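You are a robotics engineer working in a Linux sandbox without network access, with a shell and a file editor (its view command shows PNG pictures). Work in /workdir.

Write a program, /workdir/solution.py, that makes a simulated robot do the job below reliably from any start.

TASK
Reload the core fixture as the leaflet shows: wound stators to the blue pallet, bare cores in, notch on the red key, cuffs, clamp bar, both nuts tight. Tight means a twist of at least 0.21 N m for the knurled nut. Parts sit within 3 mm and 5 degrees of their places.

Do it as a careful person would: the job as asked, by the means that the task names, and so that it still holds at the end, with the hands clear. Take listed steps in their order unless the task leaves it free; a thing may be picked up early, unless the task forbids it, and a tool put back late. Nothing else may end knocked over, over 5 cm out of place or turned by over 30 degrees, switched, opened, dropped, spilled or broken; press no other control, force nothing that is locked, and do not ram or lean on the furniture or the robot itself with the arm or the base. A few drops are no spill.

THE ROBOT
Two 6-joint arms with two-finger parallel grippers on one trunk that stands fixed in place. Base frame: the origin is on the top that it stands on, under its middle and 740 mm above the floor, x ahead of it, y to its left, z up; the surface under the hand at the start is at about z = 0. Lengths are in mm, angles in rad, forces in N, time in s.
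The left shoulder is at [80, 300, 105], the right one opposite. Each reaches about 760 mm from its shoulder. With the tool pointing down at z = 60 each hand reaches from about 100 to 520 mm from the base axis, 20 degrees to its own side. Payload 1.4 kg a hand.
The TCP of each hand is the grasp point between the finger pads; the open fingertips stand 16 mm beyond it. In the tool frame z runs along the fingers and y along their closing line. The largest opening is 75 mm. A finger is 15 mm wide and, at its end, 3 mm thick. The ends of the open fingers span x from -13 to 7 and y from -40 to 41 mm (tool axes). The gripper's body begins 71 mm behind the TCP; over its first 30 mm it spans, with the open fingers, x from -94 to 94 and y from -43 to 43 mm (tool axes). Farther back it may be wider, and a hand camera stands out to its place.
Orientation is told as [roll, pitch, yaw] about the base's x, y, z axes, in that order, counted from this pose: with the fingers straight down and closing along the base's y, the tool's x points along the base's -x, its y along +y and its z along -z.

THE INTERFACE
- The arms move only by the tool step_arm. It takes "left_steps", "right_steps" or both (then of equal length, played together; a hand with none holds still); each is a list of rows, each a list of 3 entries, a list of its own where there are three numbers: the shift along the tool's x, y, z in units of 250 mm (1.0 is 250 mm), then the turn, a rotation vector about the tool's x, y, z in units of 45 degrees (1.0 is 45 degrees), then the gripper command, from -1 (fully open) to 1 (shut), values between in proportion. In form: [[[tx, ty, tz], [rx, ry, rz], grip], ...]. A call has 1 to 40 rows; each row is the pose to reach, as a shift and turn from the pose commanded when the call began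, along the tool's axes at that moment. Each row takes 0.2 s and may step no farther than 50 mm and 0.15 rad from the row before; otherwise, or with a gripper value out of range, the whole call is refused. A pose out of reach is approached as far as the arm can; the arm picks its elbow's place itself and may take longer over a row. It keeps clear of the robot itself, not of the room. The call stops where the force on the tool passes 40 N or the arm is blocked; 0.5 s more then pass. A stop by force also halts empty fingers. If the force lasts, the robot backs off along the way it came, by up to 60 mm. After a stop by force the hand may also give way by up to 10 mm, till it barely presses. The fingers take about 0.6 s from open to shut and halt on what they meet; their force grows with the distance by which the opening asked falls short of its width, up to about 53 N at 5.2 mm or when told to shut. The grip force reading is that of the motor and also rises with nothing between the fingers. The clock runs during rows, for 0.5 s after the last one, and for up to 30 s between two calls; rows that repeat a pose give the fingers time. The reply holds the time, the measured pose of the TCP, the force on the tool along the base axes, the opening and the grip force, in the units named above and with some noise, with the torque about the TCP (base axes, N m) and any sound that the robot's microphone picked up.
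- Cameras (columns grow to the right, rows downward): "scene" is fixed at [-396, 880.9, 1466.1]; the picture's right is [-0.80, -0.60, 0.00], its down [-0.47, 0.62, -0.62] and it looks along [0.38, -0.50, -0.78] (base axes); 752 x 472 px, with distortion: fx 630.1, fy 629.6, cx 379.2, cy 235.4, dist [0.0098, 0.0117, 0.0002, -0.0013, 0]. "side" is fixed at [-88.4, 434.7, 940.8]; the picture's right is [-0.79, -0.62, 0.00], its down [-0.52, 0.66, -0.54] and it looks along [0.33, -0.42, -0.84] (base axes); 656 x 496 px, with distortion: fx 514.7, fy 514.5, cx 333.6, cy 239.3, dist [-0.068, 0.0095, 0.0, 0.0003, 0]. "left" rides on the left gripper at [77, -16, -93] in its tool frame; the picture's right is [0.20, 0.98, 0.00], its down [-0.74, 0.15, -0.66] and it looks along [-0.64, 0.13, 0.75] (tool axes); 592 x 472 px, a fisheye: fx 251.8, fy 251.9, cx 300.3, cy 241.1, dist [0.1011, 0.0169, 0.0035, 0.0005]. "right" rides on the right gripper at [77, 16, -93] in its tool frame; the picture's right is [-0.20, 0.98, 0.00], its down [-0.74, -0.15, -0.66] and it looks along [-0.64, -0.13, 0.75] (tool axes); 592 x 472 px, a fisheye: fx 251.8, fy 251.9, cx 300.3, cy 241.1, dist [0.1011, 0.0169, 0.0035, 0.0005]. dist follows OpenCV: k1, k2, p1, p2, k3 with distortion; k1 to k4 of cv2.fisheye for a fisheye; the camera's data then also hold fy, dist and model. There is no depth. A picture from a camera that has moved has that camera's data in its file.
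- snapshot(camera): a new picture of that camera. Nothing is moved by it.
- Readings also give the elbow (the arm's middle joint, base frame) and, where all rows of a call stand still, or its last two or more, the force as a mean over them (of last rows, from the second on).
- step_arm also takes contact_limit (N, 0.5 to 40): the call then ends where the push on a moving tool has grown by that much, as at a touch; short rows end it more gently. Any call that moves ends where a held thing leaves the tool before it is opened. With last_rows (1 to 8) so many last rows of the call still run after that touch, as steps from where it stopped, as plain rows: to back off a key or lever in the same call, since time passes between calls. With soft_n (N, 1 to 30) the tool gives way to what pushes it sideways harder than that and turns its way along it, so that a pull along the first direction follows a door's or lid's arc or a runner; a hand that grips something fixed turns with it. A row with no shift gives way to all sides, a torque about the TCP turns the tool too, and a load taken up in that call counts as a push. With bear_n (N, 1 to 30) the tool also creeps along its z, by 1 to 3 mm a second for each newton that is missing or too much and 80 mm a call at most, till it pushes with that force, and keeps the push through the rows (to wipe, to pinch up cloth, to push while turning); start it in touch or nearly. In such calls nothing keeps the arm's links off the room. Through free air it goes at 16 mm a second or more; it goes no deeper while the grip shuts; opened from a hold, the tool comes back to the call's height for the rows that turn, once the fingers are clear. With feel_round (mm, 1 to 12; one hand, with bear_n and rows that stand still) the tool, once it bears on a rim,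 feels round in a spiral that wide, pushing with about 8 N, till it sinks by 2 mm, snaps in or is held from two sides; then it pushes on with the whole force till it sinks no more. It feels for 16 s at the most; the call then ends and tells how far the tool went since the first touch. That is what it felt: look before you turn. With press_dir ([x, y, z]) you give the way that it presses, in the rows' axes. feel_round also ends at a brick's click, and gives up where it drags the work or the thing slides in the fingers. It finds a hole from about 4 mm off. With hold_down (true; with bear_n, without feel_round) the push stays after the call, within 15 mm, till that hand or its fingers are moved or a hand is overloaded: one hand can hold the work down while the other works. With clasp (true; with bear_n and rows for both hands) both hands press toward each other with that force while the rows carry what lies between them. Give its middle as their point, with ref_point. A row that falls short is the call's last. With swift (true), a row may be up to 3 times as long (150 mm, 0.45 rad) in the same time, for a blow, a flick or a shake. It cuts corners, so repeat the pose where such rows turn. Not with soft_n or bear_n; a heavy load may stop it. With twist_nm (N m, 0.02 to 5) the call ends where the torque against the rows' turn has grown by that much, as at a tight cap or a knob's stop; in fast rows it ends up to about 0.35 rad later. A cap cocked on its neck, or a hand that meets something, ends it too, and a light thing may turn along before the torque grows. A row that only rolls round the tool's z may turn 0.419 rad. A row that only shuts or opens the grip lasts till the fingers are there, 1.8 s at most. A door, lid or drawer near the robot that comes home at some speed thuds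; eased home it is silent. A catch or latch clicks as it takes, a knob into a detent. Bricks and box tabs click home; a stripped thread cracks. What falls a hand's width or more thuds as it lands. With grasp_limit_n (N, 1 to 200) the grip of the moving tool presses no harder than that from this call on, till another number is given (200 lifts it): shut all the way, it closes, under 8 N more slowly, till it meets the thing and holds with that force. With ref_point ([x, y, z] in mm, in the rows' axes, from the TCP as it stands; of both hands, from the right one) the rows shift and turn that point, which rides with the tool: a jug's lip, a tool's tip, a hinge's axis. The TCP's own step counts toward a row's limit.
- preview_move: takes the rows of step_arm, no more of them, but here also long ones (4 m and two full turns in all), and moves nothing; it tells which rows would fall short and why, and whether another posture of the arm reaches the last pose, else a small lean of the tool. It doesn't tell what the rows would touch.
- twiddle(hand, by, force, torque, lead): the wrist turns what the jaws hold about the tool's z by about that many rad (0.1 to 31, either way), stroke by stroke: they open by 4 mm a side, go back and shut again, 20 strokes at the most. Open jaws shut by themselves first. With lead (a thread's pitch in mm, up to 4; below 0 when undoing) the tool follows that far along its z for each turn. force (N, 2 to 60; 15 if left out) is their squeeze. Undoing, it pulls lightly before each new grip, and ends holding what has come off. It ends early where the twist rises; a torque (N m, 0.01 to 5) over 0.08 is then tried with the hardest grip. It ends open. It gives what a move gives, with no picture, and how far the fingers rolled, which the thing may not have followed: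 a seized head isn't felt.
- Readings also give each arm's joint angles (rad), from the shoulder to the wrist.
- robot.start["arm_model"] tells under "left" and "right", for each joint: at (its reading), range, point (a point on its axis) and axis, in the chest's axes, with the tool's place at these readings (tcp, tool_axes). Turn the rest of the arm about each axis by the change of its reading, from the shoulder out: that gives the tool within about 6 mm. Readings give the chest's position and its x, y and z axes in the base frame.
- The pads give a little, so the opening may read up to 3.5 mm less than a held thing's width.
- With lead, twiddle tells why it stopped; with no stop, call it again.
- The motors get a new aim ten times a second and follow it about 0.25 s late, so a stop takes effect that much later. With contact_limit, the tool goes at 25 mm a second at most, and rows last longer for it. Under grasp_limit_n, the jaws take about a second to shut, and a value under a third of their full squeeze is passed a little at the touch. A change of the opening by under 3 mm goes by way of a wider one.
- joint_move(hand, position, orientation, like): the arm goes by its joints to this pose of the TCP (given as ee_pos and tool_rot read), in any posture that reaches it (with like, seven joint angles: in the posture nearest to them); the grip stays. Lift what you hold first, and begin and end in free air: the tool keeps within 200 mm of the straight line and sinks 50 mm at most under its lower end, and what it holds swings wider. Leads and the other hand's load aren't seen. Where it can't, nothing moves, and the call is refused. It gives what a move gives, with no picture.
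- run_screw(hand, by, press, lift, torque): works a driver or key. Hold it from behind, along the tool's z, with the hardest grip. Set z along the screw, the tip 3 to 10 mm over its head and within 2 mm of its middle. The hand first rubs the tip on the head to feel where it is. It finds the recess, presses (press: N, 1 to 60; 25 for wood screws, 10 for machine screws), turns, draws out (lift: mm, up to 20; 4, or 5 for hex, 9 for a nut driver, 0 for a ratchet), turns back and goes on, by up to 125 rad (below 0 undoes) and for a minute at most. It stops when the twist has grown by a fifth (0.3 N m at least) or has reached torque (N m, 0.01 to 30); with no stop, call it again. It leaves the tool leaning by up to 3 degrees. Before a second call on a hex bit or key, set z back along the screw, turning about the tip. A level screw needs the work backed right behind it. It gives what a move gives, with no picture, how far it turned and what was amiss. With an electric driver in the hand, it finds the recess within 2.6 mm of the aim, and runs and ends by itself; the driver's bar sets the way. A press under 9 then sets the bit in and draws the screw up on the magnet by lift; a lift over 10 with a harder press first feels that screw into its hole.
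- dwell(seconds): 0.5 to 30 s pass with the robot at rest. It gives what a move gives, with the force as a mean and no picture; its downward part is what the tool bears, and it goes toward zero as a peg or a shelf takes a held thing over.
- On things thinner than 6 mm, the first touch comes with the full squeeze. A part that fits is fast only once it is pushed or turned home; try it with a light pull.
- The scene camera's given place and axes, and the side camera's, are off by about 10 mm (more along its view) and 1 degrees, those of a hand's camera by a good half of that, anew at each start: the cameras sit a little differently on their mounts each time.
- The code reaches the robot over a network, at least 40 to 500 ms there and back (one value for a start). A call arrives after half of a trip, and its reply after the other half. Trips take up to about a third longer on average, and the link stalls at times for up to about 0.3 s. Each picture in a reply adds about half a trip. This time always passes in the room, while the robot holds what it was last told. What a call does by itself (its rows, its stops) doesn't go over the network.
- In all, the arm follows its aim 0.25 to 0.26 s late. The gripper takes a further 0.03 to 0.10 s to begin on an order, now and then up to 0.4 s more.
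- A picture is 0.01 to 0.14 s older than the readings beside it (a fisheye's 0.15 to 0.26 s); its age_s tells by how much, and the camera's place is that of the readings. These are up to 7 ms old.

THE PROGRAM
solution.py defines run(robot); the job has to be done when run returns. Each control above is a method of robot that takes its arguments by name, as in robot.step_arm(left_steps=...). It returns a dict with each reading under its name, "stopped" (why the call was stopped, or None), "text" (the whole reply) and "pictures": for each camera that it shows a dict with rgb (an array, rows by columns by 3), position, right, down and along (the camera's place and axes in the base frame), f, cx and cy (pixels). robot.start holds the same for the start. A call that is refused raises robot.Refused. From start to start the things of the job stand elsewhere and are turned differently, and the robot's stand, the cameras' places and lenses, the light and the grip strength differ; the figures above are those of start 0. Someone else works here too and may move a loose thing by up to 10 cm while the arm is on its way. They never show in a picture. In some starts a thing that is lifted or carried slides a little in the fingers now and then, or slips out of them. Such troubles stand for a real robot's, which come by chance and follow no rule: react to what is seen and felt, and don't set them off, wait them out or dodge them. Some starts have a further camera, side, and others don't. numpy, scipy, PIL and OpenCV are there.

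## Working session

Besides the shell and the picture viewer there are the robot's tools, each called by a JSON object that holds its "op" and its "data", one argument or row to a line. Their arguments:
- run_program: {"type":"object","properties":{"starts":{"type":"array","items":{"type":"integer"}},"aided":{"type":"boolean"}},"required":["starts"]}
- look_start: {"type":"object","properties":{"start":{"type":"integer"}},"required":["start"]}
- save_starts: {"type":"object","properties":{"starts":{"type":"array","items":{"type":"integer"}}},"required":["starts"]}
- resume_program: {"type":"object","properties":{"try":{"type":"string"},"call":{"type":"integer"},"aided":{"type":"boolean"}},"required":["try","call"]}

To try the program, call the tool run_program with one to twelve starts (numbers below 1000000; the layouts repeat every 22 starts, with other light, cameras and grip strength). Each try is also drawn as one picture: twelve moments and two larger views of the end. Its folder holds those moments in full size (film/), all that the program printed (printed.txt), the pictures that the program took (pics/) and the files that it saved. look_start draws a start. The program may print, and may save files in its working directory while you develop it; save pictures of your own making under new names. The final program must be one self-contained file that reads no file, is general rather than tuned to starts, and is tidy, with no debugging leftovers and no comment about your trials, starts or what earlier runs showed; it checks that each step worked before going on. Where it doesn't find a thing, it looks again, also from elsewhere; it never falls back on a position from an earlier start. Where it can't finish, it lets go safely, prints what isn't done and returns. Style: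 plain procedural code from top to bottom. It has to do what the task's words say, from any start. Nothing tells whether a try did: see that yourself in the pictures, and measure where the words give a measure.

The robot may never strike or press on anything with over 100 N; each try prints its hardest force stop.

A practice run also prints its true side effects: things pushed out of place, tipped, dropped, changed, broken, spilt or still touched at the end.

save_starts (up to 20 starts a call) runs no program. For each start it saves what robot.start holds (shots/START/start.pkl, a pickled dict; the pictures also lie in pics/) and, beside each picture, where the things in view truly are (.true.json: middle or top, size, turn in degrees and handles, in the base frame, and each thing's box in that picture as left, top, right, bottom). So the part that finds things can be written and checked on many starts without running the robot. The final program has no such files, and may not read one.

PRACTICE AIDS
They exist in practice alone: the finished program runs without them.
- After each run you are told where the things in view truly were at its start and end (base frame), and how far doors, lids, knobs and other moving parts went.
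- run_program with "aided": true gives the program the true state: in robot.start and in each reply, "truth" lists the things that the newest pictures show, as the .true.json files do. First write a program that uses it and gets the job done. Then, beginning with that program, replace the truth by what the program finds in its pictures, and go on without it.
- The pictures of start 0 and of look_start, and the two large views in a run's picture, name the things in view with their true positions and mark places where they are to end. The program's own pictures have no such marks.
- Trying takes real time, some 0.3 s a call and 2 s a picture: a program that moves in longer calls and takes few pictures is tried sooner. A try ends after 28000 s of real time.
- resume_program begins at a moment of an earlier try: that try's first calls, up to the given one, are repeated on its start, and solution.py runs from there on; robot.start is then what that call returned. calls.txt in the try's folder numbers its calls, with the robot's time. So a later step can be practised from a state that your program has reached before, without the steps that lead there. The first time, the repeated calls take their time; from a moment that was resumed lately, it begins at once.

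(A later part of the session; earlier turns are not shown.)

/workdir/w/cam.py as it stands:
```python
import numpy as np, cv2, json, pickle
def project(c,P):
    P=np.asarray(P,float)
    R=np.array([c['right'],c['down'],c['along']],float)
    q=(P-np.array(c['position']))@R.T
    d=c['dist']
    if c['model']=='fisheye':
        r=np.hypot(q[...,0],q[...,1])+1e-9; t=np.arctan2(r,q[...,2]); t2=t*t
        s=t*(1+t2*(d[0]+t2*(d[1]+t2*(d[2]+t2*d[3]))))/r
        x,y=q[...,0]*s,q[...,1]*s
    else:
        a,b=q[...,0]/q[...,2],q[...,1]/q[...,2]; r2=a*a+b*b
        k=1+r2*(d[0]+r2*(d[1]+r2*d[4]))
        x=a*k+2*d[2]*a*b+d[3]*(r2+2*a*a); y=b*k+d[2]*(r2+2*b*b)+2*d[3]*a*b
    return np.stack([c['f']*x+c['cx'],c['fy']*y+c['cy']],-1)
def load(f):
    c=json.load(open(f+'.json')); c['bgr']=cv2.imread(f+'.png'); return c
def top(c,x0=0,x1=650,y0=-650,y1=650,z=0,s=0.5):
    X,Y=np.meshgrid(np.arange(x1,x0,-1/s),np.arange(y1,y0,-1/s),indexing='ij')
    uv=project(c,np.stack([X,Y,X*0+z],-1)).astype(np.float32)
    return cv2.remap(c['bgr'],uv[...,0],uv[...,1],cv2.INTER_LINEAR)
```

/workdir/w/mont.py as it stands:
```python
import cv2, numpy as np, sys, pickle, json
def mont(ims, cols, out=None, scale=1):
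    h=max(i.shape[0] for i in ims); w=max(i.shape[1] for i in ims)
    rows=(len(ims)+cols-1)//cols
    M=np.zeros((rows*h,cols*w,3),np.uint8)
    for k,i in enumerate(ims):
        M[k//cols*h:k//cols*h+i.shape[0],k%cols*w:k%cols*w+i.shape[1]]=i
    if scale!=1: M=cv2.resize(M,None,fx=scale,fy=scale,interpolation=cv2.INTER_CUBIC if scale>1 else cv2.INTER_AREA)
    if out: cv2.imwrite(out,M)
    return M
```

```bash
cd /workdir; cat > w/kin.py <<'E'
import numpy as np
from scipy.spatial.transform import Rotation as Rot
R0=np.diag([-1.,1,-1])
SIDE={'left':1.,'right':-1.}
LO=np.array([-2.58,-1.535,0.035,-1.535,0.035,-2.059]); HI=np.array([3.019,2.059,3.054,1.535,3.106,2.059])
WRIST=np.array([-44.,0,-166.3])
def rx(a): c,s=np.cos(a),np.sin(a); return np.array([[1,0,0],[0,c,-s],[0,s,c]])
def ry(a): c,s=np.cos(a),np.sin(a); return np.array([[c,0,s],[0,1,0],[-s,0,c]])
def rz(a): c,s=np.cos(a),np.sin(a); return np.array([[c,-s,0],[s,c,0],[0,0,1]])
def rmat(rpy): return Rot.from_euler('xyz',rpy).as_matrix()@R0
def rpy(R): return Rot.from_matrix(R@R0).as_euler('xyz')
def rvec(R): return Rot.from_matrix(R).as_rotvec()
def rexp(v): return Rot.from_rotvec(v).as_matrix()
def fk(h,q,full=False):
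    s=SIDE[h]; A=rz(-s*q[0]); o=np.array([60,300*s,105.])
    p2=o+A@[20,0,0]; A2=A@ry(q[1]); p3=p2+A2@[0,0,264]
    A3=A2@ry(q[2]-np.pi/2); p4=p3+A3@[245,0,60]
    A4=A3@ry(q[3]-np.pi/2); w=p4+A4@[0,0,-74]
    A5=A4@rx(s*(q[4]-np.pi/2)); R=A5@rz(s*q[5])@R0
    p=w-R@WRIST
    if full: return p,R,np.array([o,p2,p3,p4,w,w]),np.array([[0,0,-s],A[:,1],A[:,1],A[:,1],s*A4[:,0],s*A5[:,2]])
    return p,R
def ik(h,p,R):
    s=SIDE[h]; w=p+R@WRIST-[60,300*s,105.]
    a=np.arctan2(w[1],w[0]); M=rz(-a)@R@R0
    a4=np.arctan2(M[0,2],M[2,2]); b=-np.arcsin(np.clip(M[1,2],-1,1)); c=np.arctan2(M[1,0],M[1,1])
    r=np.hypot(w[0],w[1])-20+74*np.sin(a4); z=w[2]+74*np.cos(a4)
    L1,L2=264.,np.hypot(245,60); D=np.hypot(r,z)
    if D>L1+L2-0.5 or D<30: return None
    q2=np.arctan2(r,z)-np.arccos((L1*L1+D*D-L2*L2)/(2*L1*D))
    q3=np.arccos((D*D-L1*L1-L2*L2)/(2*L1*L2))+np.arctan2(60,245)
    return np.array([-s*a,q2,q3,a4+np.pi-q2-q3,np.pi/2+s*b,s*c])
def ok(q,m=0.03): return q is not None and (q>LO+m).all() and (q<HI-m).all()
def joints(r,h): return np.delete(np.array(r[h+'_joint angles']),2)
E
python3 -c "
import sys,pickle; sys.path.insert(0,'w')
from kin import *
np.set_printoptions(precision=3,suppress=True,linewidth=150)
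d=pickle.load(open('shots/1/start.pkl','rb'))
for h in SIDE:
    q=joints(d,h); p,R=fk(h,q); print(p,d[h+'_ee_pos'],rpy(R),d[h+'_tool_rot'],ik(h,p,R)-q)
print('z range by radius, tool down; yaw 0 / 90; tilt out 0.3; tilt in 0.3')
for r in range(40,620,30):
    o=[]
    for R in (rmat([0,0,0]),rmat([0,0,1.57]),rmat([0,-.3,0]),rmat([0,.3,0]),rmat([0,-.6,0])):
        zs=[z for z in range(0,400,5) if ok(ik('left',np.array([60.+r,300,z]),R),0.01)]
        o.append((zs[0],zs[-1]) if zs else None)
    print(r,o)
"
```

```text
[397.483 294.052 113.97 ] [397.4, 294.0, 114.0] [-0.014  0.013  0.005] [-0.014, 0.012, 0.003] [ 0. -0.  0. -0.  0.  0.]
[ 397.698 -295.225  121.709] [398.0, -295.2, 121.9] [ 0.01   0.024 -0.007] [0.01, 0.023, -0.006] [-0.  0. -0.  0.  0. -0.]
z range by radius, tool down; yaw 0 / 90; tilt out 0.3; tilt in 0.3
40 [(0, 100), (0, 75), (0, 105), (0, 95), None]
70 [(0, 125), (0, 100), (0, 150), (0, 110), (30, 195)]
100 [(0, 145), (0, 120), (0, 180), (0, 115), (0, 235)]
130 [(0, 160), (0, 140), (0, 205), (0, 120), (0, 265)]
160 [(0, 165), (0, 155), (0, 220), (0, 125), (0, 285)]
190 [(0, 175), (0, 165), (0, 230), (0, 120), (0, 300)]
220 [(0, 175), (0, 170), (0, 240), (0, 115), (0, 310)]
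250 [(0, 175), (0, 175), (0, 245), (0, 105), (0, 320)]
280 [(0, 170), (0, 175), (0, 245), (0, 95), (0, 325)]
310 [(0, 160), (0, 170), (0, 240), (0, 75), (0, 325)]
340 [(0, 150), (0, 165), (0, 235), (0, 50), (0, 320)]
370 [(0, 130), (0, 155), (0, 225), (0, 15), (0, 315)]
400 [(0, 105), (0, 140), (0, 210), None, (0, 300)]
430 [(0, 75), (0, 115), (0, 190), None, (0, 285)]
460 [(0, 30), (0, 90), (0, 165), None, (0, 265)]
490 [None, (0, 50), (0, 125), None, (0, 240)]
520 [None, None, (0, 70), None, (0, 205)]
550 [None, None, None, None, (0, 165)]
580 [None, None, None, None, (0, 110)]
610 [None, None, None, None, (0, 40)]
```

```bash
cd /workdir; cat > w/mot.py <<'E'
import numpy as np, pickle, time
from kin import *
np.set_printoptions(precision=3,suppress=True,linewidth=170)
class M:
    def __init__(s,robot):
        s.robot=robot; s.r=robot.start; s.log=[]; s.g={'left':-1.,'right':-1.}
        s.cmd={h:(np.array(robot.start[h+'_ee_pos']),rmat(robot.start[h+'_tool_rot'])) for h in SIDE}
        s.n=0
    def meas(s,h): return np.array(s.r[h+'_ee_pos']),rmat(s.r[h+'_tool_rot'])
    def rec(s,kind,h,r,**k):
        s.r=r; d={a:b for a,b in r.items() if a not in('pictures',)}
        d.update(kind=kind,h=h,cmd=dict(s.cmd),**k)
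        if r.get('pictures'): d['pictures']=r['pictures']
        s.log.append(d)
    def save(s): pickle.dump(s.log,open('log.pkl','wb'))
    def jm(s,h,p,R):
        r=s.robot.joint_move(hand=h,position=list(map(float,p)),orientation=list(map(float,rpy(R))))
        s.cmd[h]=(np.array(p,float),R); s.rec('jm',h,r); return r
    def go(s,h,p,R,g=None,hold=1,step=40,joint=False,**kw):
        if g is not None: s.g[h]=g
        p0,Ra=s.cmd[h]; p=np.array(p,float)
        if joint:
            qa,qb=ik(h,p0,Ra),ik(h,p,R); assert ok(qb,0.0),(h,p,qb)
            n=1
            while True:
                P=[fk(h,qa+(qb-qa)*k/n) for k in range(n+1)]
                if all(np.linalg.norm(a[0]-b[0])<step and np.linalg.norm(rvec(a[1].T@b[1]))<0.145 for a,b in zip(P,P[1:])): break
                n+=1
            P=P[1:]
        else:
            rv=rvec(Ra.T@R); n=int(max(1,np.ceil(np.linalg.norm(p-p0)/step),np.ceil(np.linalg.norm(rv)/0.14)))
            P=[(p0+(p-p0)*k/n,Ra@rexp(rv*k/n)) for k in range(1,n+1)]
        P+=[P[-1]]*hold
        while P:
            p0,Ra=s.cmd[h]; Q,P=P[:40],P[40:]
            rows=[[list(map(float,Ra.T@(a-p0)/250)),list(map(float,rvec(Ra.T@B)/(np.pi/4))),float(s.g[h])] for a,B in Q]
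            r=s.robot.step_arm(**{h+'_steps':rows},**kw)
            s.cmd[h]=Q[-1]
            short=[l for l in r['text'].split('\n') if 'reach' in l]
            s.rec('go',h,r)
            if r['stopped'] or short:
                print('STOP',r['stopped'],short); s.cmd[h]=s.meas(h); break
        return r
    def snap(s,c,tag=''):
        r=s.robot.snapshot(camera=c)
        d={a:b for a,b in s.r.items() if a!='pictures'}; d.update(r); s.rec('snap',c,d,tag=tag); return r['pictures'][c]
def radial(h,x,y,z,roll=0,out=0,side=0):
    a=np.arctan2(y-300*SIDE[h],x-60)
    return np.array([x,y,z],float), rz(a)@ry(-out)@rx(side)@rz(roll)@R0
E
cat > solution.py <<'E'
import sys; sys.path.insert(0,'/workdir/w')
from mot import *
def run(robot):
    m=M(robot); rng=np.random.default_rng(1)
    r=robot.snapshot(camera='left'); print(r.keys())
    for h in ('right','left'):
        n=0
        m.jm(h,*radial(h,330,300*SIDE[h],160,0,0.1))
        while n<20:
            tgt=np.array([245,rng.uniform(-190,-20) if h=='right' else rng.uniform(-20,90),40])
            p,R=radial(h,tgt[0],tgt[1],0,rng.uniform(-1.9,1.9),rng.uniform(-0.1,0.4),rng.uniform(-.15,.15))
            d=rng.uniform(70,130)
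            p=tgt-R@np.array([45,0,d])
            q=ik(h,p,R)
            if not ok(q,0.08) or p[2]<115 or p[0]>360: continue
            n+=1
            m.go(h,p,R,joint=True,hold=2)
            print(h,(joints(m.r,h)-q)*1000,m.meas(h)[0]-p,m.r[h+'_contact_force'])
            m.snap(h)
        m.go(h,*radial(h,330,330*SIDE[h],160,0,0.1),joint=True)
    # look at the right gripper with the left camera
    m.go('right',[280,-60,130],rmat([0,0,0.6]),joint=True)
    m.go('left',*radial('left',260,170,130,0,0.6),joint=True); m.snap('left')
    m.go('right',[280,-60,130],rmat([0,0,1.57]),joint=True); m.snap('left')
    m.go('right',[280,-60,130],rmat([0,0,-0.6]),joint=True); m.snap('left')
    m.go('left',*radial('left',260,170,130,0.6,0.6),joint=True); m.snap('left')
    m.save()
E
```

```text
(no output)
```

{"op": "run_program", "data": {
  "starts": [0,1,12]
}}

```text
start 0: the program ran to its end; ended at 162 s after 94 calls; force stops 0; side effects: none; picture: runs/005_start0/film.png
truly, at the start (base frame, mm): small wound stator middle [166.0, -111.0, 25.0], turned 169.0 degrees; small bare core middle [286.0, 208.0, 17.0], turned -22.0 degrees; nylon cuff middle [326.0, 52.0, 9.0], turned -103.0 degrees; small wound stator middle [342.0, -258.0, 29.0], turned 70.0 degrees; small bare core middle [95.0, 128.0, 13.0], turned -107.0 degrees; nylon cuff middle [334.0, -27.0, 9.0], turned 13.0 degrees; small wound stator middle [466.0, -348.0, 25.0], turned 11.0 degrees; small bare core middle [474.0, 251.0, 13.0], turned -158.0 degrees; nylon cuff middle [345.0, -202.0, 9.0], turned 145.0 degrees; small wound stator middle [350.0, -143.0, 25.0], turned -112.0 degrees; small bare core middle [189.0, 341.0, 13.0], turned 109.0 degrees; nylon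 cuff middle [151.0, -11.0, 9.0], turned -58.0 degrees; clamp bar middle [431.0, -88.0, 16.0], turned -88.0 degrees; knurled nut middle [189.0, -289.0, 9.0], turned 167.0 degrees; knurled nut middle [512.0, -359.0, 9.0], turned 128.0 degrees; mandrel nut middle [390.0, 445.0, 12.0], turned -90.0 degrees
truly, at the end (base frame, mm): small wound stator middle [166.0, -111.0, 25.0], turned 169.0 degrees; small bare core middle [286.0, 208.0, 17.0], turned -22.0 degrees; nylon cuff middle [326.0, 52.0, 9.0], turned -103.0 degrees; small wound stator middle [342.0, -258.0, 29.0], turned 70.0 degrees; small bare core middle [95.0, 128.0, 13.0], turned -107.0 degrees; nylon cuff middle [334.0, -27.0, 9.0], turned 13.0 degrees; small wound stator middle [466.0, -348.0, 25.0], turned 11.0 degrees; small bare core middle [474.0, 251.0, 13.0], turned -158.0 degrees; nylon cuff middle [345.0, -202.0, 9.0], turned 145.0 degrees; small wound stator middle [350.0, -143.0, 25.0], turned -112.0 degrees; small bare core middle [189.0, 341.0, 13.0], turned 109.0 degrees; nylon cuff middle [151.0, -11.0, 9.0], turned -58.0 degrees; clamp bar middle [431.0, -88.0, 16.0], turned -88.0 degrees; knurled nut middle [189.0, -289.0, 9.0], turned 167.0 degrees; knurled nut middle [512.0, -359.0, 9.0], turned 128.0 degrees; grey core tray middle [287.0, 200.0, 7.0], turned -90.0 degrees
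7 -1.274] [-1.2, -1.3, -0.9]
right [ -5.3   -14.339  -3.944 -12.894  -6.827  11.396] [1.679 2.359 3.826] [0.1, -1.0, 1.4]
right [  8.344 -12.643  12.902  11.539  -7.576  -8.364] [-7.262 -1.609  0.474] [-1.8, -1.9, -1.2]
right [  0.569  10.174 -15.83   11.256   8.733 -17.403] [ 1.08  -1.636  1.626] [1.9, 1.1, 1.8]
right [ -5.936 -17.427  22.756   7.768   7.849  14.455] [-3.862 -6.734 -2.389] [-1.7, -2.7, -2.4]
right [  8.333 -16.092   8.755  -4.13    8.587  11.609] [-2.055 -0.014  2.422] [-3.3, -1.7, -1.6]
right [  6.054  15.765 -14.689  -5.158  -7.172 -12.184] [3.704 3.643 0.53 ] [1.9, 1.9, 2.3]
left [  0.08  -15.592  10.276  -3.137 -11.182   8.706] [-2.997  0.618  3.037] [-1.1, 2.8, -1.5]
left [  5.026  15.154  -8.343  10.194  10.426 -11.186] [-0.41   0.326 -2.934] [2.5, -2.5, 1.6]
left [ -1.147 -19.154  17.363  -7.871 -10.657  10.633] [-2.494  2.528  1.527] [-1.7, 4.5, -2.1]
left [  3.89   22.155 -19.961  15.573 -13.623 -16.109] [-1.741 -2.383 -2.27 ] [2.1, -3.5, 1.9]
left [ 7.399 14.72  -7.868 10.982  9.23  -8.964] [-0.678  0.092 -2.004] [1.2, -3.4, 2.2]
left [ -5.526 -15.254 -11.815  10.844  -9.16    9.927] [-0.113  0.73   6.779] [0.0, 0.6, 1.5]
left [  6.013 -18.174  16.332  -9.532  -9.188 -11.402] [-3.284 -0.253  1.25 ] [-2.1, 3.4, -1.8]
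left [ -6.804  13.961  -5.068 -11.821   8.036  15.689] [ 4.616 -2.276 -2.287] [1.9, -2.9, 1.6]
left [  5.47   12.387  -5.885   4.211  -8.426 -15.49 ] [-1.874 -2.155 -1.635] [1.2, -2.2, 2.5]
left [ -9.871 -16.294  19.23  -11.058   3.69    8.307] [ 1.845  3.7   -0.015] [-1.3, 3.8, -2.5]
left [ -3.634 -13.421  -7.254 -12.601 -11.885   6.065] [ 1.316 -4.244  5.639] [0.0, 1.6, -0.7]
left [ -4.442  18.024 -11.403   2.431  -9.305  12.285] [ 0.012 -1.928 -2.245] [0.3, -2.3, 1.8]
left [  6.548 -15.876  20.606 -10.941  10.756  -8.356] [-2.031  1.884 -0.515] [-3.4, 2.4, -2.5]
left [ -2.882 -11.538   8.312  10.983   5.526  14.103] [-1.62   3.8    1.983] [-2.4, 3.7, -1.0]
left [ -6.069 -17.373  12.823  -7.542   8.802  12.576] [1.825 3.324 2.546] [-0.9, 3.1, -2.0]
left [ -8.248   8.281 -19.111  10.676 -10.515 -11.724] [ 1.468 -1.078  2.385] [1.3, -1.1, 2.2]
left [  7.564 -10.287   8.501  -4.26   -6.155  -7.317] [-3.531 -1.54   1.149] [-3.1, 2.6, -1.9]
left [  5.829  15.497  -5.204   5.523   9.799 -11.785] [-0.303 -0.11  -4.301] [2.6, -2.3, 1.0]
left [ -7.273 -12.063  12.059  -2.752  -0.272   9.464] [0.836 3.478 0.862] [-0.6, 5.3, -1.7]
left [  6.285 -18.461  18.578   5.91    5.642 -14.483] [-6.173  3.779  1.493] [-2.7, 3.0, -2.0]

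start 1: the program ran to its end; ended at 180 s after 94 calls; force stops 0; side effects: none; picture: runs/005_start1/film.png
truly, at the start (base frame, mm): small wound stator middle [161.0, 182.0, 29.0], turned 17.0 degrees; small bare core middle [258.0, 179.0, 17.0], turned -74.0 degrees; nylon cuff middle [154.0, -17.0, 9.0], turned 104.0 degrees; small wound stator middle [319.0, -127.0, 25.0], turned -121.0 degrees; small bare core middle [336.0, 50.0, 13.0], turned 98.0 degrees; nylon cuff middle [333.0, -33.0, 9.0], turned -99.0 degrees; small wound stator middle [381.0, -368.0, 29.0], turned -105.0 degrees; small bare core middle [473.0, 235.0, 13.0], turned -161.0 degrees; nylon cuff middle [482.0, 147.0, 9.0], turned -37.0 degrees; small wound stator middle [308.0, -31.0, 41.0], turned 6.0 degrees; small bare core middle [283.0, 264.0, 17.0], turned 22.0 degrees; nylon cuff middle [375.0, -292.0, 9.0], turned -106.0 degrees; clamp bar middle [430.0, -80.0, 16.0], turned -90.0 degrees; knurled nut middle [297.0, -267.0, 9.0], turned -12.0 degrees; knurled nut middle [359.0, -206.0, 9.0], turned 128.0 degrees; mandrel nut middle [390.0, 445.0, 12.0], turned -90.0 degrees
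truly, at the end (base frame, mm): small wound stator middle [161.0, 182.0, 29.0], turned 17.0 degrees; small bare core middle [258.0, 179.0, 17.0], turned -74.0 degrees; nylon cuff middle [154.0, -17.0, 9.0], turned 104.0 degrees; small wound stator middle [319.0, -127.0, 25.0], turned -121.0 degrees; small bare core middle [336.0, 50.0, 13.0], turned 98.0 degrees; nylon cuff middle [333.0, -33.0, 9.0], turned -99.0 degrees; small wound stator middle [381.0, -368.0, 29.0], turned -105.0 degrees; small bare core middle [473.0, 235.0, 13.0], turned -161.0 degrees; nylon cuff middle [482.0, 147.0, 9.0], turned -37.0 degrees; small wound stator middle [308.0, -31.0, 41.0], turned 6.0 degrees; small bare core middle [283.0, 264.0, 17.0], turned 22.0 degrees; nylon cuff middle [375.0, -292.0, 9.0], turned -106.0 degrees; clamp bar middle [430.0, -80.0, 16.0], turned -90.0 degrees; knurled nut middle [297.0, -267.0, 9.0], turned -12.0 degrees; knurled nut middle [359.0, -206.0, 9.0], turned 128.0 degrees; grey core tray middle [221.0, 229.0, 7.0], turned -99.0 degrees
 -2.674] [-2.7, -1.8, -2.6]
right [ -3.3   -13.339 -10.944  -6.894  -6.827   8.396] [1.679 3.059 4.626] [0.0, 0.2, 1.1]
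right [  5.344  -9.643  10.902   5.539  -9.576 -11.364] [-5.462 -1.509  0.174] [-0.9, -2.2, -0.8]
right [  7.569   6.174 -10.83    6.256  13.733  -6.403] [ 0.68  -0.236  0.726] [1.7, 0.4, 1.4]
right [ -5.936 -13.427  21.756   6.768   9.849   9.455] [-2.862 -6.334 -2.489] [-2.3, -0.9, -1.3]
right [  3.333 -13.092   8.755  -4.13    8.587  10.609] [-1.255 -1.114  1.322] [-3.6, -2.0, -1.7]
right [  4.054  14.765 -14.689  -5.158  -5.172  -5.184] [3.804 2.843 0.43 ] [3.0, 0.7, 1.6]
left [  0.08  -13.592  17.276 -16.137 -14.182   5.706] [-2.497 -1.082  0.237] [-2.1, 5.1, -2.8]
left [  7.026  14.154 -11.343  10.194  13.426  -9.186] [ 0.39  -0.274 -1.334] [1.9, -1.6, 2.1]
left [ -3.147 -11.154  10.363  -5.871 -11.657  15.633] [-1.294  1.628  0.227] [-1.3, 3.8, -1.6]
left [  3.89   17.155 -12.961  10.573 -16.623 -13.109] [-2.441 -2.783 -2.07 ] [1.5, -3.4, 2.1]
left [  4.399  11.72   -6.868   7.982  13.23  -12.964] [ 1.222  1.292 -1.704] [1.8, -3.4, 1.9]
left [ -4.526 -11.254 -11.815  14.844 -12.16    9.927] [-1.513  0.13   5.979] [-0.4, 0.4, 1.4]
left [  6.013 -13.174  17.332 -11.532 -11.188  -8.402] [-3.484 -0.753 -0.55 ] [-3.0, 3.2, -1.9]
left [ -8.804  13.961  -7.068 -10.821  10.036   5.689] [ 5.716 -1.876 -1.987] [2.3, -2.2, 1.2]
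left [  7.47   17.387 -15.885  14.211 -10.426 -14.49 ] [-2.674 -2.955 -0.235] [2.6, -1.3, 1.9]
left [-2.871 -7.294 10.23   0.942 12.69  17.307] [ 0.545  4.    -0.415] [-1.2, 3.3, -2.6]
left [  1.366 -13.421   1.746 -16.601  -9.885  13.065] [-0.184 -3.844  3.639] [-0.8, 0.2, -0.6]
left [ -7.442  14.024  -6.403  -9.569 -18.305   9.285] [ 0.312 -3.228 -3.545] [0.7, -2.4, 0.8]
left [  6.548 -11.876  18.606  -9.941  13.756 -13.356] [-1.831  2.084 -1.315] [-3.2, 2.9, -2.1]
left [  1.118 -14.538  17.312   8.983  11.526  14.103] [-3.22   5.1    0.783] [-2.3, 2.4, -1.3]
left [ -3.069 -12.373  10.823  -6.542  10.802  14.576] [1.425 2.424 1.646] [-1.6, 3.6, -1.9]
left [ -1.248   4.281 -19.111  19.676 -12.515  -1.724] [-1.832  0.222  3.485] [1.7, -1.0, 2.1]
left [  4.564 -10.287  10.501  -7.26  -10.155  -8.317] [-2.531 -1.04   1.249] [-3.5, 3.2, -3.0]
left [  2.829  18.497 -13.204  12.523   9.799 -15.785] [ 0.497  0.49  -2.901] [2.1, -3.8, 2.2]
left [ -5.273 -12.063  10.059  -5.752   8.728  11.464] [2.536 2.978 1.362] [-1.5, 3.4, -2.5]
left [  2.285 -14.461  15.578   1.91   12.642 -10.483] [-3.273  4.279  0.493] [-2.9, 2.7, -0.9]

start 12: the program ran to its end; ended at 164 s after 94 calls; force stops 0; side effects: none; picture: runs/005_start12/film.png
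truly, at the start (base frame, mm): small wound stator middle [247.0, 123.0, 36.0], turned -16.0 degrees; small bare core middle [130.0, 6.0, 13.0], turned -54.0 degrees; nylon cuff middle [332.0, 56.0, 9.0], turned -90.0 degrees; small wound stator middle [305.0, 1.0, 31.0], turned 98.0 degrees; small bare core middle [322.0, 204.0, 17.0], turned -170.0 degrees; nylon cuff middle [135.0, -141.0, 9.0], turned -109.0 degrees; small wound stator middle [403.0, -304.0, 25.0], turned -161.0 degrees; small bare core middle [474.0, 152.0, 13.0], turned 11.0 degrees; nylon cuff middle [320.0, -85.0, 9.0], turned 105.0 degrees; small wound stator middle [308.0, -172.0, 30.0], turned 94.0 degrees; small bare core middle [58.0, 107.0, 13.0], turned -17.0 degrees; nylon cuff middle [446.0, -367.0, 9.0], turned 147.0 degrees; clamp bar middle [426.0, -73.0, 16.0], turned -98.0 degrees; knurled nut middle [185.0, -212.0, 9.0], turned -165.0 degrees; knurled nut middle [314.0, -243.0, 9.0], turned -89.0 degrees; grey core tray middle [298.0, 198.0, 7.0], turned -88.0 degrees
truly, at the end (base frame, mm): small wound stator middle [247.0, 123.0, 36.0], turned -16.0 degrees; small bare core middle [130.0, 6.0, 13.0], turned -54.0 degrees; nylon cuff middle [332.0, 56.0, 9.0], turned -90.0 degrees; small wound stator middle [305.0, 1.0, 31.0], turned 98.0 degrees; small bare core middle [322.0, 204.0, 17.0], turned -170.0 degrees; nylon cuff middle [135.0, -141.0, 9.0], turned -109.0 degrees; small wound stator middle [403.0, -304.0, 25.0], turned -161.0 degrees; small bare core middle [474.0, 152.0, 13.0], turned 11.0 degrees; nylon cuff middle [320.0, -85.0, 9.0], turned 105.0 degrees; small wound stator middle [308.0, -172.0, 30.0], turned 94.0 degrees; small bare core middle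 [58.0, 107.0, 13.0], turned -17.0 degrees; nylon cuff middle [446.0, -367.0, 9.0], turned 147.0 degrees; clamp bar middle [426.0, -73.0, 16.0], turned -98.0 degrees; knurled nut middle [185.0, -212.0, 9.0], turned -165.0 degrees; knurled nut middle [314.0, -243.0, 9.0], turned -89.0 degrees; grey core tray middle [298.0, 198.0, 7.0], turned -88.0 degrees
2.674] [-2.6, -1.6, -1.4]
right [ -5.3   -14.339  -8.944  -8.894  -0.827  11.396] [2.679 2.459 4.826] [0.3, -1.0, 1.3]
right [  5.344 -11.643  17.902   7.539 -13.576 -13.364] [-7.962 -1.609 -1.226] [-3.5, -2.1, -1.2]
right [ 4.569  5.174 -8.83   6.256 13.733 -6.403] [ 0.88  -1.336  0.926] [2.6, 0.6, 2.4]
right [ -5.936 -15.427  19.756  11.768   7.849  12.455] [-3.762 -7.034 -2.089] [-2.5, -1.9, -0.9]
right [  6.333 -16.092  18.755 -12.13   10.587  13.609] [-2.055 -0.914 -0.378] [-3.4, -2.5, -1.8]
right [  4.054  15.765 -12.689  -8.158  -9.172 -12.184] [ 3.604  3.043 -0.37 ] [2.4, 0.8, 1.0]
left [  5.08  -15.592  10.276  -3.137  -9.182  12.706] [-4.297  0.018  2.637] [-2.9, 4.9, -3.7]
left [  3.026  14.154  -8.343  12.194  15.426 -11.186] [ 0.09   1.726 -3.134] [2.2, -1.7, 0.9]
left [ -3.147 -19.154  19.363  -8.871  -8.657  11.633] [-1.594  2.528  1.427] [-1.1, 3.7, -2.6]
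left [  5.89   17.155 -13.961  15.573 -13.623 -14.109] [-2.741 -2.083 -1.97 ] [1.2, -2.9, 1.8]
left [  0.399  21.72  -16.868  10.982   9.23   -7.964] [ 2.722 -0.208 -1.704] [2.4, -2.2, 1.7]
left [ -5.526 -18.254  -6.815   7.844 -12.16    9.927] [-1.313  0.73   6.579] [0.2, 0.6, 2.0]
left [  2.013 -23.174  28.332 -16.532 -14.188 -15.402] [-3.384  1.447  0.05 ] [-2.5, 4.2, -2.1]
left [ -8.804  13.961 -11.068  -6.821   8.036  12.689] [ 5.216 -2.276 -1.087] [1.9, -3.0, 2.8]
left [  7.47   15.387 -12.885   9.211 -10.426 -10.49 ] [-2.274 -3.055 -1.135] [2.3, -1.8, 2.0]
left [ -5.871 -16.294  22.23  -11.058  12.69   12.307] [ 1.345  4.4   -0.915] [-1.7, 2.6, -2.7]
left [ -3.634  -9.421  -9.254  -5.601 -13.885  11.065] [ 0.316 -3.444  5.339] [-1.0, 1.2, 0.0]
left [ -6.442  18.024 -13.403   9.431 -13.305  10.285] [-0.588 -0.428 -2.245] [1.4, -2.4, 0.5]
left [  6.548 -11.876  13.606  -5.941  10.756  -8.356] [-1.831  1.584 -0.215] [-2.6, 2.8, -2.8]
left [ -3.882 -16.538  18.312   8.983   5.526  11.103] [-2.82   6.1    0.883] [-3.1, 3.9, -0.8]
left [ -4.069 -17.373  17.823  -7.542  12.802  10.576] [1.325 4.124 1.546] [-2.1, 4.5, -1.8]
left [ -9.248   1.281  -8.111  10.676 -16.515 -13.724] [0.568 1.322 1.585] [1.7, -1.1, 2.8]
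left [  4.564 -17.287  17.501  -7.26   -8.155  -7.317] [-3.831  0.16   1.649] [-2.8, 3.3, -2.8]
left [  4.829  18.497 -12.204  12.523  11.799 -13.785] [ 0.297  0.39  -3.501] [2.1, -5.3, 1.3]
left [ -7.273 -10.063  13.059  -9.752  -0.272  11.464] [ 1.336  2.478 -0.738] [-0.5, 3.7, -2.6]
left [  6.285 -14.461  10.578   8.91   10.642 -10.483] [-4.273  3.879  1.893] [-4.0, 3.2, -1.8]
```

```bash
cd /workdir; ls -la --time-style=full-iso runs/*/log.pkl runs/*/solution.py
```

```text
-rw-r--r-- 1 agent agent     2110 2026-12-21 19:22:42.544068495 +0000 runs/003_start0/solution.py
-rw-r--r-- 1 agent agent 37023413 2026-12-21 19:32:49.882262825 +0000 runs/005_start0/log.pkl
-rw-r--r-- 1 agent agent     1320 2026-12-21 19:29:40.489799139 +0000 runs/005_start0/solution.py
-rw-r--r-- 1 agent agent 37023406 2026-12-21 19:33:01.454262712 +0000 runs/005_start1/log.pkl
-rw-r--r-- 1 agent agent     1320 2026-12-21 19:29:40.326159646 +0000 runs/005_start1/solution.py
-rw-r--r-- 1 agent agent 37023471 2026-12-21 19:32:57.902262747 +0000 runs/005_start12/log.pkl
-rw-r--r-- 1 agent agent     1320 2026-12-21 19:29:43.094069729 +0000 runs/005_start12/solution.py
```

```bash
cd /workdir; python3 -c "
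import sys,glob; sys.path.insert(0,'w')
from mont import *
fs=sorted(glob.glob('runs/005_start1/pics/*_left.png'))[-4:]
mont([cv2.imread(f)[::-1,::-1] for f in fs],2,'w/a.png',1.3)
"; grep -c STOP runs/005*/printed.txt; head -3 runs/005_start0/printed.txt | cut -c1-600
```

```text
runs/005_start0/printed.txt:0
runs/005_start1/printed.txt:0
runs/005_start12/printed.txt:0
dict_keys(['stopped', 'text', 'taken', 'pictures'])
right [ -2.485  15.012 -10.203   3.816   9.645  16.275] [ 2.739 -0.187 -0.726] [2.5, 3.0, 1.2]
right [  4.389 -17.067  18.302   2.886  -7.698 -13.381] [-4.951 -2.256  1.976] [-2.9, -3.1, -2.2]
```

View /workdir/w/a.png

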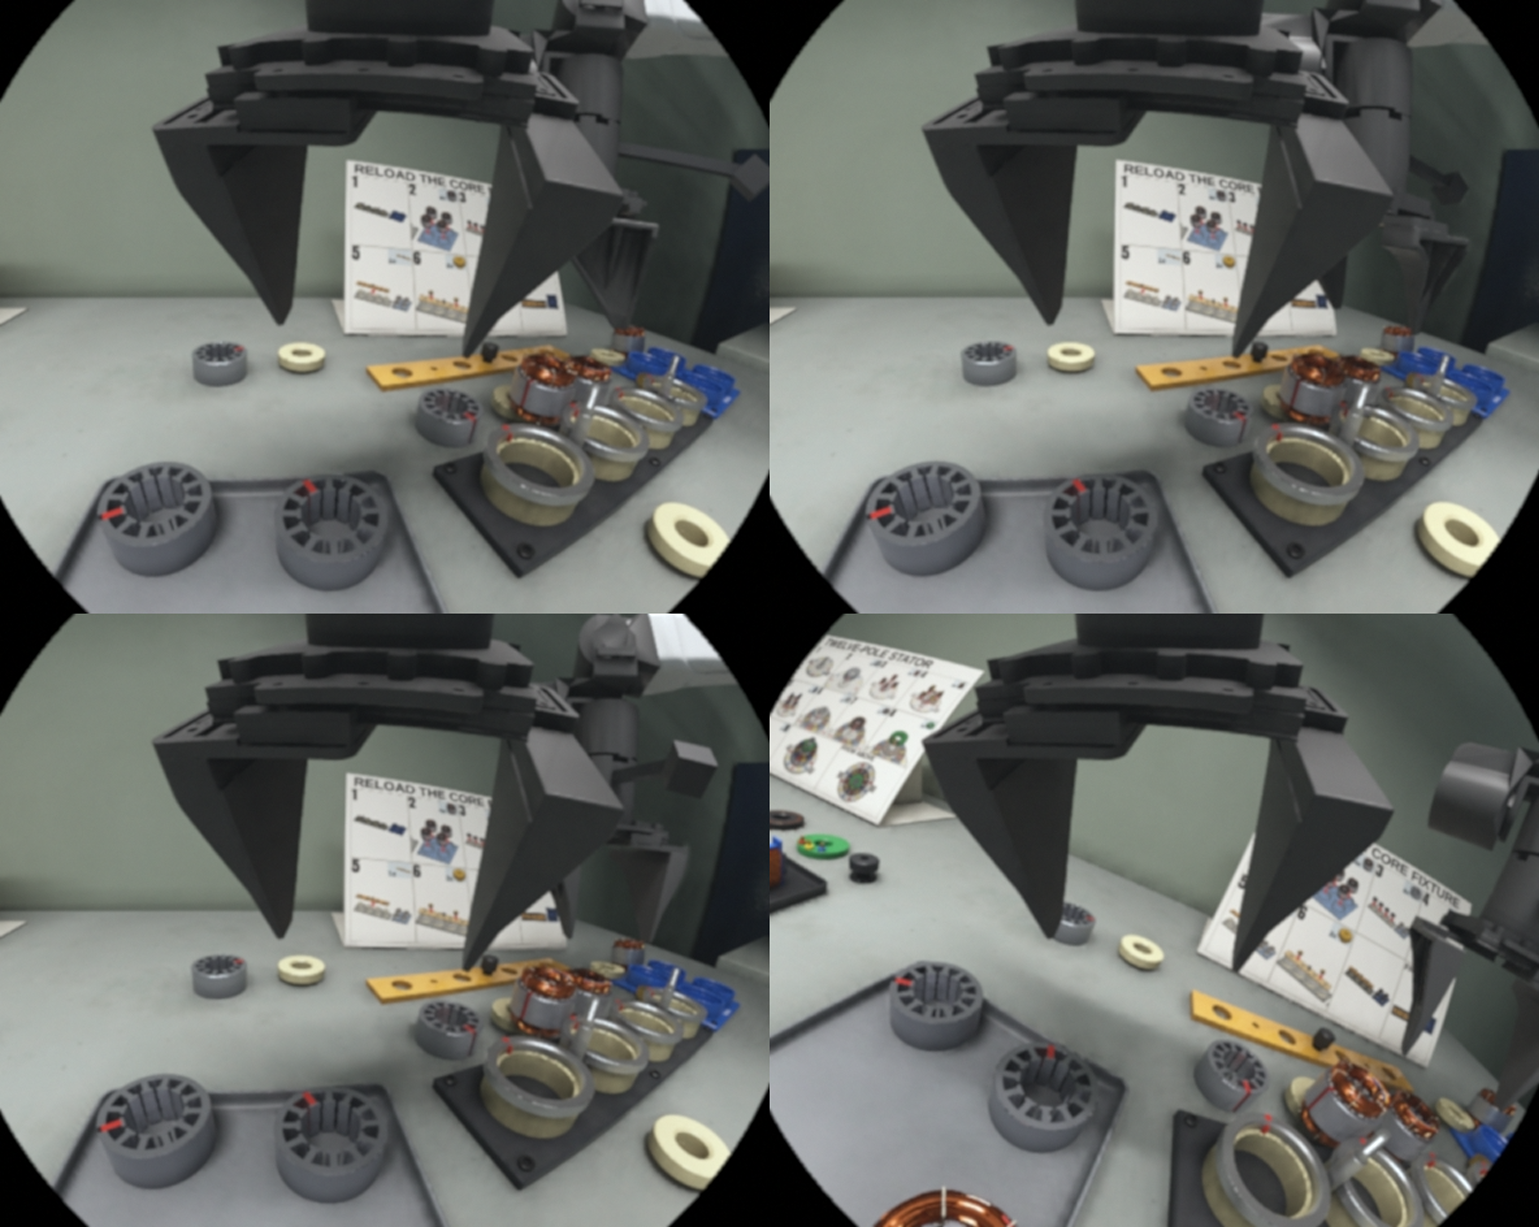

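```bash
cd /workdir; cat >> w/cam.py <<'E'
def grid(im,x1,y1,s,step=20):
    im=im.copy(); H,W=im.shape[:2]
    for x in range(int(x1)//step*step,int(x1-H/s),-step):
        v=int((x1-x)*s); cv2.line(im,(0,v),(12,v),(0,255,0),1); cv2.putText(im,str(x),(14,v+4),0,0.4,(0,255,0),1)
        for y in range(int(y1)//step*step,int(y1-W/s),-step): cv2.circle(im,(int((y1-y)*s),v),1,(0,255,0),-1)
    for y in range(int(y1)//step*step,int(y1-W/s),-step):
        u=int((y1-y)*s); cv2.line(im,(u,0),(u,12),(0,255,0),1); cv2.putText(im,str(y),(u-12,24),0,0.4,(0,255,0),1)
    return im
E
python3 -c "
import sys,glob; sys.path.insert(0,'w')
from mont import *; from cam import *
c=load('runs/003_start0/pics/004_right')
a=grid(top(c,170,500,-480,120,38,2.8),500,120,2.8)
cv2.imwrite('w/a.png',a)
"
```

```text
(no output)
```

View /workdir/w/a.png

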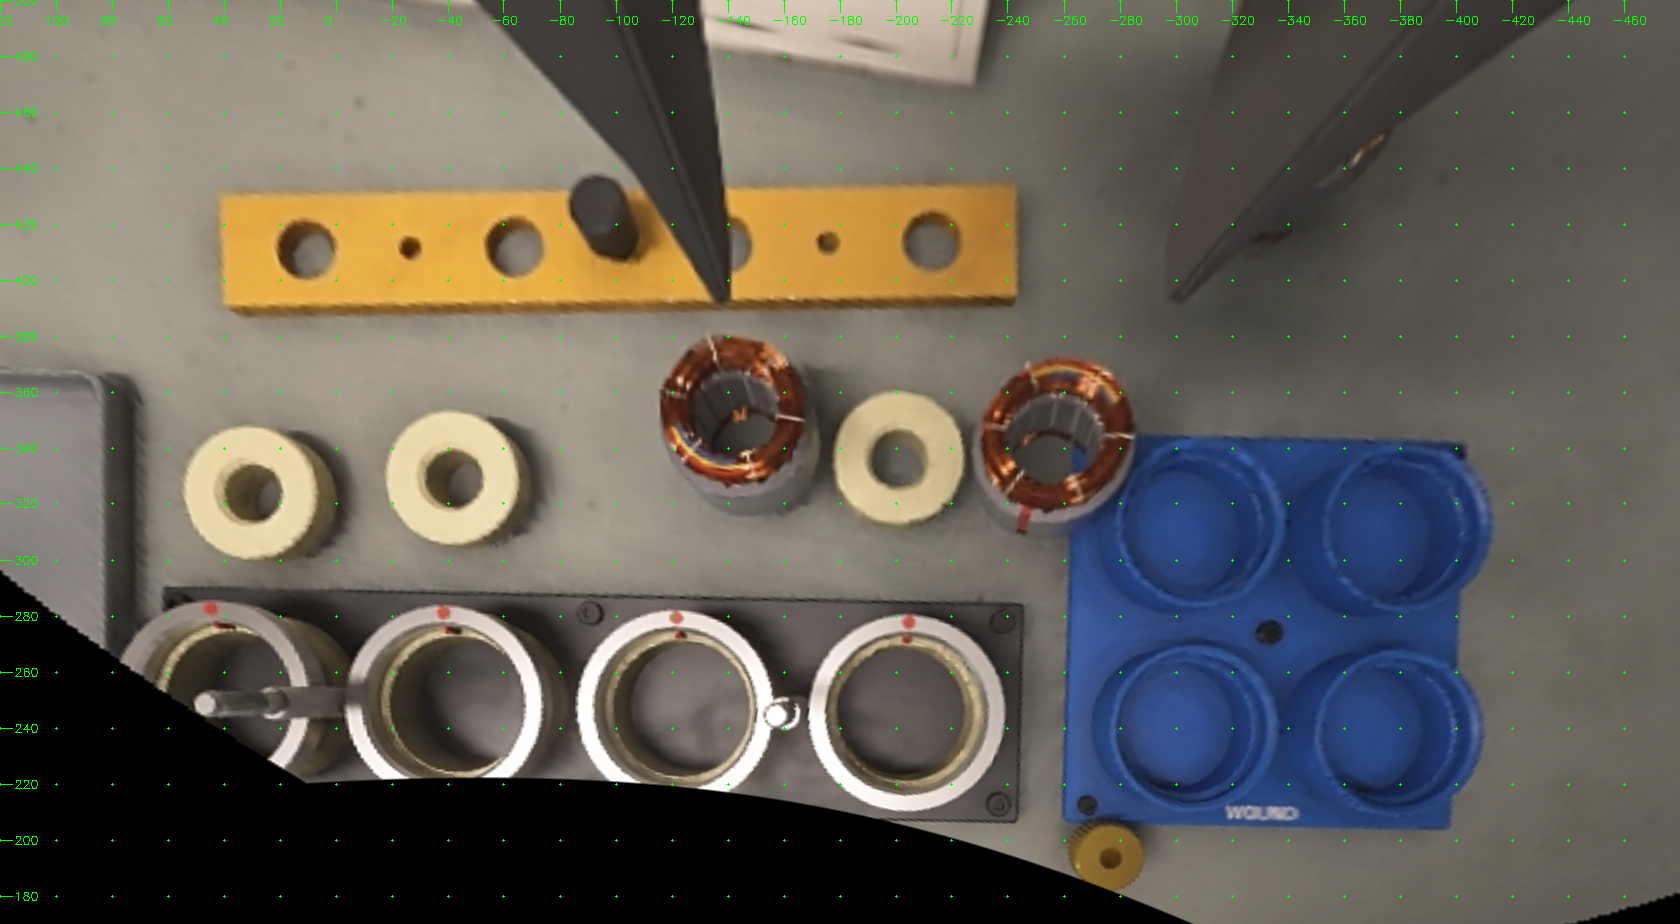

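```bash
cd /workdir; cat > w/vis.py <<'E'
import numpy as np, cv2, pickle
from kin import *
cv2.setNumThreads(1)
np.set_printoptions(precision=2,suppress=True,linewidth=170)
def mount(h):
    s=SIDE[h]; al=np.array([-0.6427,0.1333*s,0.7544]); ri=np.array([0.2032*s,0.9791,0.])
    al/=np.linalg.norm(al); ri-=al*(al@ri); ri/=np.linalg.norm(ri)
    return np.array([77.4,-16.*s,-94.]),np.stack([ri,np.cross(al,ri),al],1)
def mkview(pic,h,q):
    p,R=fk(h,q); mt,mR=mount(h)
    img=pic['rgb']; f=cv2.GaussianBlur(img.astype(np.float32),(0,0),0.7)
    gx=cv2.Sobel(f,cv2.CV_32F,1,0,ksize=3,scale=1/8); gy=cv2.Sobel(f,cv2.CV_32F,0,1,ksize=3,scale=1/8)
    J=np.dstack([(gx*gx).mean(2),(gx*gy).mean(2),(gy*gy).mean(2)])
    H,W=img.shape[:2]; yy,xx=np.mgrid[:H,:W]
    valid=np.hypot(xx-pic['cx'],yy-pic['cy'])<298
    valid[:2]=valid[-2:]=False; valid[:,:2]=valid[:,-2:]=False
    poly={'right':[(224,212),(240,240),(250,345),(392,360),(360,190),(372,185),(500,312),(470,400),(400,472),(170,472),(118,365),(135,325)],
          'left':[(231,194),(240,200),(215,355),(342,345),(350,235),(362,218),(450,335),(450,370),(400,472),(170,472),(118,315),(140,280)]}[h]
    m=np.zeros((H,W),np.uint8); cv2.fillPoly(m,[np.array(poly)],1); m=cv2.dilate(m,np.ones((15,15),np.uint8)); valid&=m==0
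    return dict(img=img,J=J,valid=valid.astype(np.uint8),t=p+R@mt,R=R@mR,f=np.array([pic['f'],pic['fy']]),c=np.array([pic['cx'],pic['cy']]),k=pic['dist'],h=h,q=q)
def project(v,P,t=None,R=None):
    q=(P-(v['t'] if t is None else t))@(v['R'] if R is None else R)
    r=np.hypot(q[...,0],q[...,1])+1e-9; a=np.arctan2(r,q[...,2]); b=a*a; k=v['k']
    s=a*(1+b*(k[0]+b*(k[1]+b*(k[2]+b*k[3]))))/r
    return q[...,:2]*s[...,None]*v['f']+v['c']
def sample(im,uv,interp=cv2.INTER_LINEAR):
    sh=uv.shape[:-1]; m=uv.reshape(-1,2).astype(np.float32); n=len(m)
    m=np.concatenate([m,np.zeros((-n%512,2),np.float32)]).reshape(-1,512,2)
    o=cv2.remap(im,m,None,interp)
    return o.reshape((-1,)+im.shape[2:])[:n].reshape(sh+im.shape[2:])
def hidden(P,eye,tubes,eps=0.4):
    hid=np.zeros(len(P),bool)
    for c,a,z0,z1,ri,ro in tubes:
        o=P-c; d=eye-P; oz=o@a; dz=d@a; dz=np.where(abs(dz)<1e-6,1e-6,dz)
        ta,tb=(z0+eps-oz)/dz,(z1-eps-oz)/dz
        lo=np.clip(np.minimum(ta,tb),0,1); hi=np.clip(np.maximum(ta,tb),0,1)
        A=(d*d).sum(1)-dz*dz+1e-9; B=(o*d).sum(1)-oz*dz; C=(o*o).sum(1)-oz*oz
        f=lambda t:C+t*(2*B+A*t)
        hid|=(hi>lo)&(f(np.clip(-B/A,lo,hi))<(ro-eps)**2)&((np.maximum(f(lo),f(hi))>(ri+eps)**2)|(ri==0))
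    return hid
def circle(c,r,n=48):
    a=np.arange(n)*2*np.pi/n
    return np.array(c)+r*np.stack([np.cos(a),np.sin(a),0*a],1),np.stack([-np.sin(a),np.cos(a),0*a],1)
def line(a,b,n):
    a,b=np.array(a,float),np.array(b,float); t=(np.arange(n)+.5)[:,None]/n
    return a+(b-a)*t,np.tile((b-a)/np.linalg.norm(b-a),(n,1))
def normals(v,P,T):
    u=project(v,P); d=project(v,P+0.2*T)-u; n=np.stack([-d[...,1],d[...,0]],-1); return u,n/(np.linalg.norm(n,axis=-1,keepdims=True)+1e-9)
def strength(v,u,n):
    J=sample(v['J'],u); a,b=n[...,0],n[...,1]
    along=np.sqrt(np.maximum(J[...,0]*a*a+2*J[...,1]*a*b+J[...,2]*b*b,0)); across=np.sqrt(np.maximum(J[...,0]+J[...,2]-along**2,0))
    return np.maximum(along-1.5*across,0)
def search(v,P,T,sig):
    u,n=normals(v,P,T); k=int(np.ceil(sig*2.5/0.5)); o=np.arange(-k-1,k+2)*0.5
    S=strength(v,u[:,None]+o[None,:,None]*n[:,None],n[:,None])
    pk=(S[:,1:-1]>=S[:,:-2])&(S[:,1:-1]>S[:,2:]); s=S[:,1:-1]
    sc=pk*s/(s+5)*np.exp(-0.5*(o[1:-1]/sig)**2); j=sc.argmax(1); i=np.arange(len(P))
    a,b,c=S[i,j],S[i,j+1],S[i,j+2]; off=o[j+1]+0.25*(a-c)/np.minimum(a-2*b+c,-1e-6)
    w=np.where(sc[i,j]>0,b*b/(b*b+16),0)*sample(v['valid'],u,cv2.INTER_NEAREST)
    off=np.where(w>0,off,0)
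    return u,n,off,w
def draw(v,Ps,s=2,col=(0,255,0),im=None):
    if im is None: im=cv2.resize(v['img'][...,::-1],None,fx=s,fy=s,interpolation=cv2.INTER_CUBIC)
    for x,y in project(v,Ps): cv2.circle(im,(int(((x+.5)*s-.5)*16),int(((y+.5)*s-.5)*16)),14,col,-1,cv2.LINE_AA,4)
    return im
def views(run):
    L=pickle.load(open(f'/workdir/runs/{run}/log.pkl','rb')); o=[]
    for i,d in enumerate(L):
        if d['kind']=='snap' and d['h'] in SIDE:
            h=d['h']; v=mkview(d['pictures'][h],h,joints(d,h)); v['d']=d; v['qc']=ik(h,*d['cmd'][h]); o.append(v)
    return o
E
cat > w/geo.py <<'E'
from vis import *; from mont import mont
from scipy.optimize import least_squares
import sys
Z=np.array([0,0,1.])
G=dict(pitch=84,ro=35.3,ri=29.8,zt=38,zp=8,px=45,py=174,rb=25.5,zl=30,rs=3.3,zs=92,
       ppx=15+0.,ppy=-270.,pp=76,pro=33,pzt=28,pa=80,pz=6)
def model(g,which='fp'):
    E=[];tubes=[]
    for k in (-1.5,-.5,.5,1.5):
        y=k*g['pitch']
        E+=[circle([0,y,g['zt']],g['ro'],72),circle([0,y,g['zp']],g['rb'],48),circle([0,y,g['zl']],g['rb'],48)]
        tubes+=[(np.array([0,y,0.]),Z,g['zp']-1,g['zl'],g['rb'],32),(np.array([0,y,0.]),Z,g['zl'],g['zt'],28.5,g['ro'])]
    for k in (-1,1):
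        tubes+=[(np.array([0,k*g['pitch'],0]),Z,0,g['zs'],0,6.5)]
    a,b,z=g['px'],g['py'],g['zp']
    E+=[line([-a,-b,z],[-a,b,z],60),line([a,-b,z],[a,b,z],60),line([-a,-b,z],[a,-b,z],20),line([-a,b,z],[a,b,z],20)]
    return np.concatenate([e[0] for e in E]),np.concatenate([e[1] for e in E]),tubes
def coarse(v,c0):
    P,T=[np.concatenate(x) for x in zip(*[circle([0,k*84,38],35.3,24) for k in (-1.5,-.5,.5,1.5)])]
    best=(-1,)
    dx,dy=np.meshgrid(np.arange(-30,31,1.5),np.arange(-36,37,1.5)); D=np.stack([dx.ravel(),dy.ravel(),0*dx.ravel()],1)
    for yaw in np.arange(-.12,.121,.02):
      for dz in (-10,-5,0,5,10):
        Q=P@rz(yaw).T+c0+[0,0,dz]; u,n=normals(v,Q[None]+D[:,None],(T@rz(yaw).T)[None])
        s=strength(v,u,n); s=(s/(s+5)*sample(v['valid'],u,cv2.INTER_NEAREST)).sum(1); j=s.argmax()
        if s[j]>best[0]: best=(s[j],yaw,D[j]+[0,0,dz])
    _,yaw,d=best
    v['t']=rz(-yaw)@(v['t']-c0-d); v['R']=rz(-yaw)@v['R']
    return best
def refine(v,g,sigs=(3,2,2,1.5,1,1)):
    P0,T0,tubes=model(g)
    for sig in sigs:
        k=~hidden(P0,v['t'],tubes); P,T=P0[k],T0[k]
        u,n,off,w=search(v,P,T,sig)
        Jc=np.stack([((project(v,P,v['t']+e[:3],rexp(e[3:]/150)@v['R'])-u)*n).sum(1)/0.01 for e in np.eye(6)*0.01],1)
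        x=np.zeros(6)
        for _ in range(4):
            W=w/(1+((off-Jc@x)/(0.4*sig))**2); x=np.linalg.solve((Jc.T*W)@Jc+np.eye(6)*0.02,(Jc.T*W)@off)
        v['t']=v['t']+x[:3]; v['R']=rexp(x[3:]/150)@v['R']
    return (W.sum()/ (sample(v['valid'],u,cv2.INTER_NEAREST).sum()+1), W.sum())
if __name__=='__main__':
  for run,yc in (('005_start0',-72),('005_start1',-75),('005_start12',-75)):
    V=views(run)[:40]; ims=[]
    for v in V:
        v['t0'],v['R0']=v['t'].copy(),v['R'].copy()
        b=coarse(v,np.array([245.,yc,0])); v['sc']=refine(v,G); print('%.2f'%v['sc'][0],end=' ')
    print()
    pickle.dump([{k:v[k] for k in ('t','R','t0','R0','q','qc','h','sc')} for v in V],open(f'/workdir/w/{run}.poses','wb'))
    if run=='005_start0':
        P,T,tubes=model(G)
        mont([draw(v,P[~hidden(P,v['t'],tubes)],1.5)[:450] for v in V[::7]],2,'/workdir/w/a.png')
E
cd w; time python3 geo.py
```

```text
Still running in the background as job /tmp/bash_jobs.1000/198e307faf20 (pid 1394).
```

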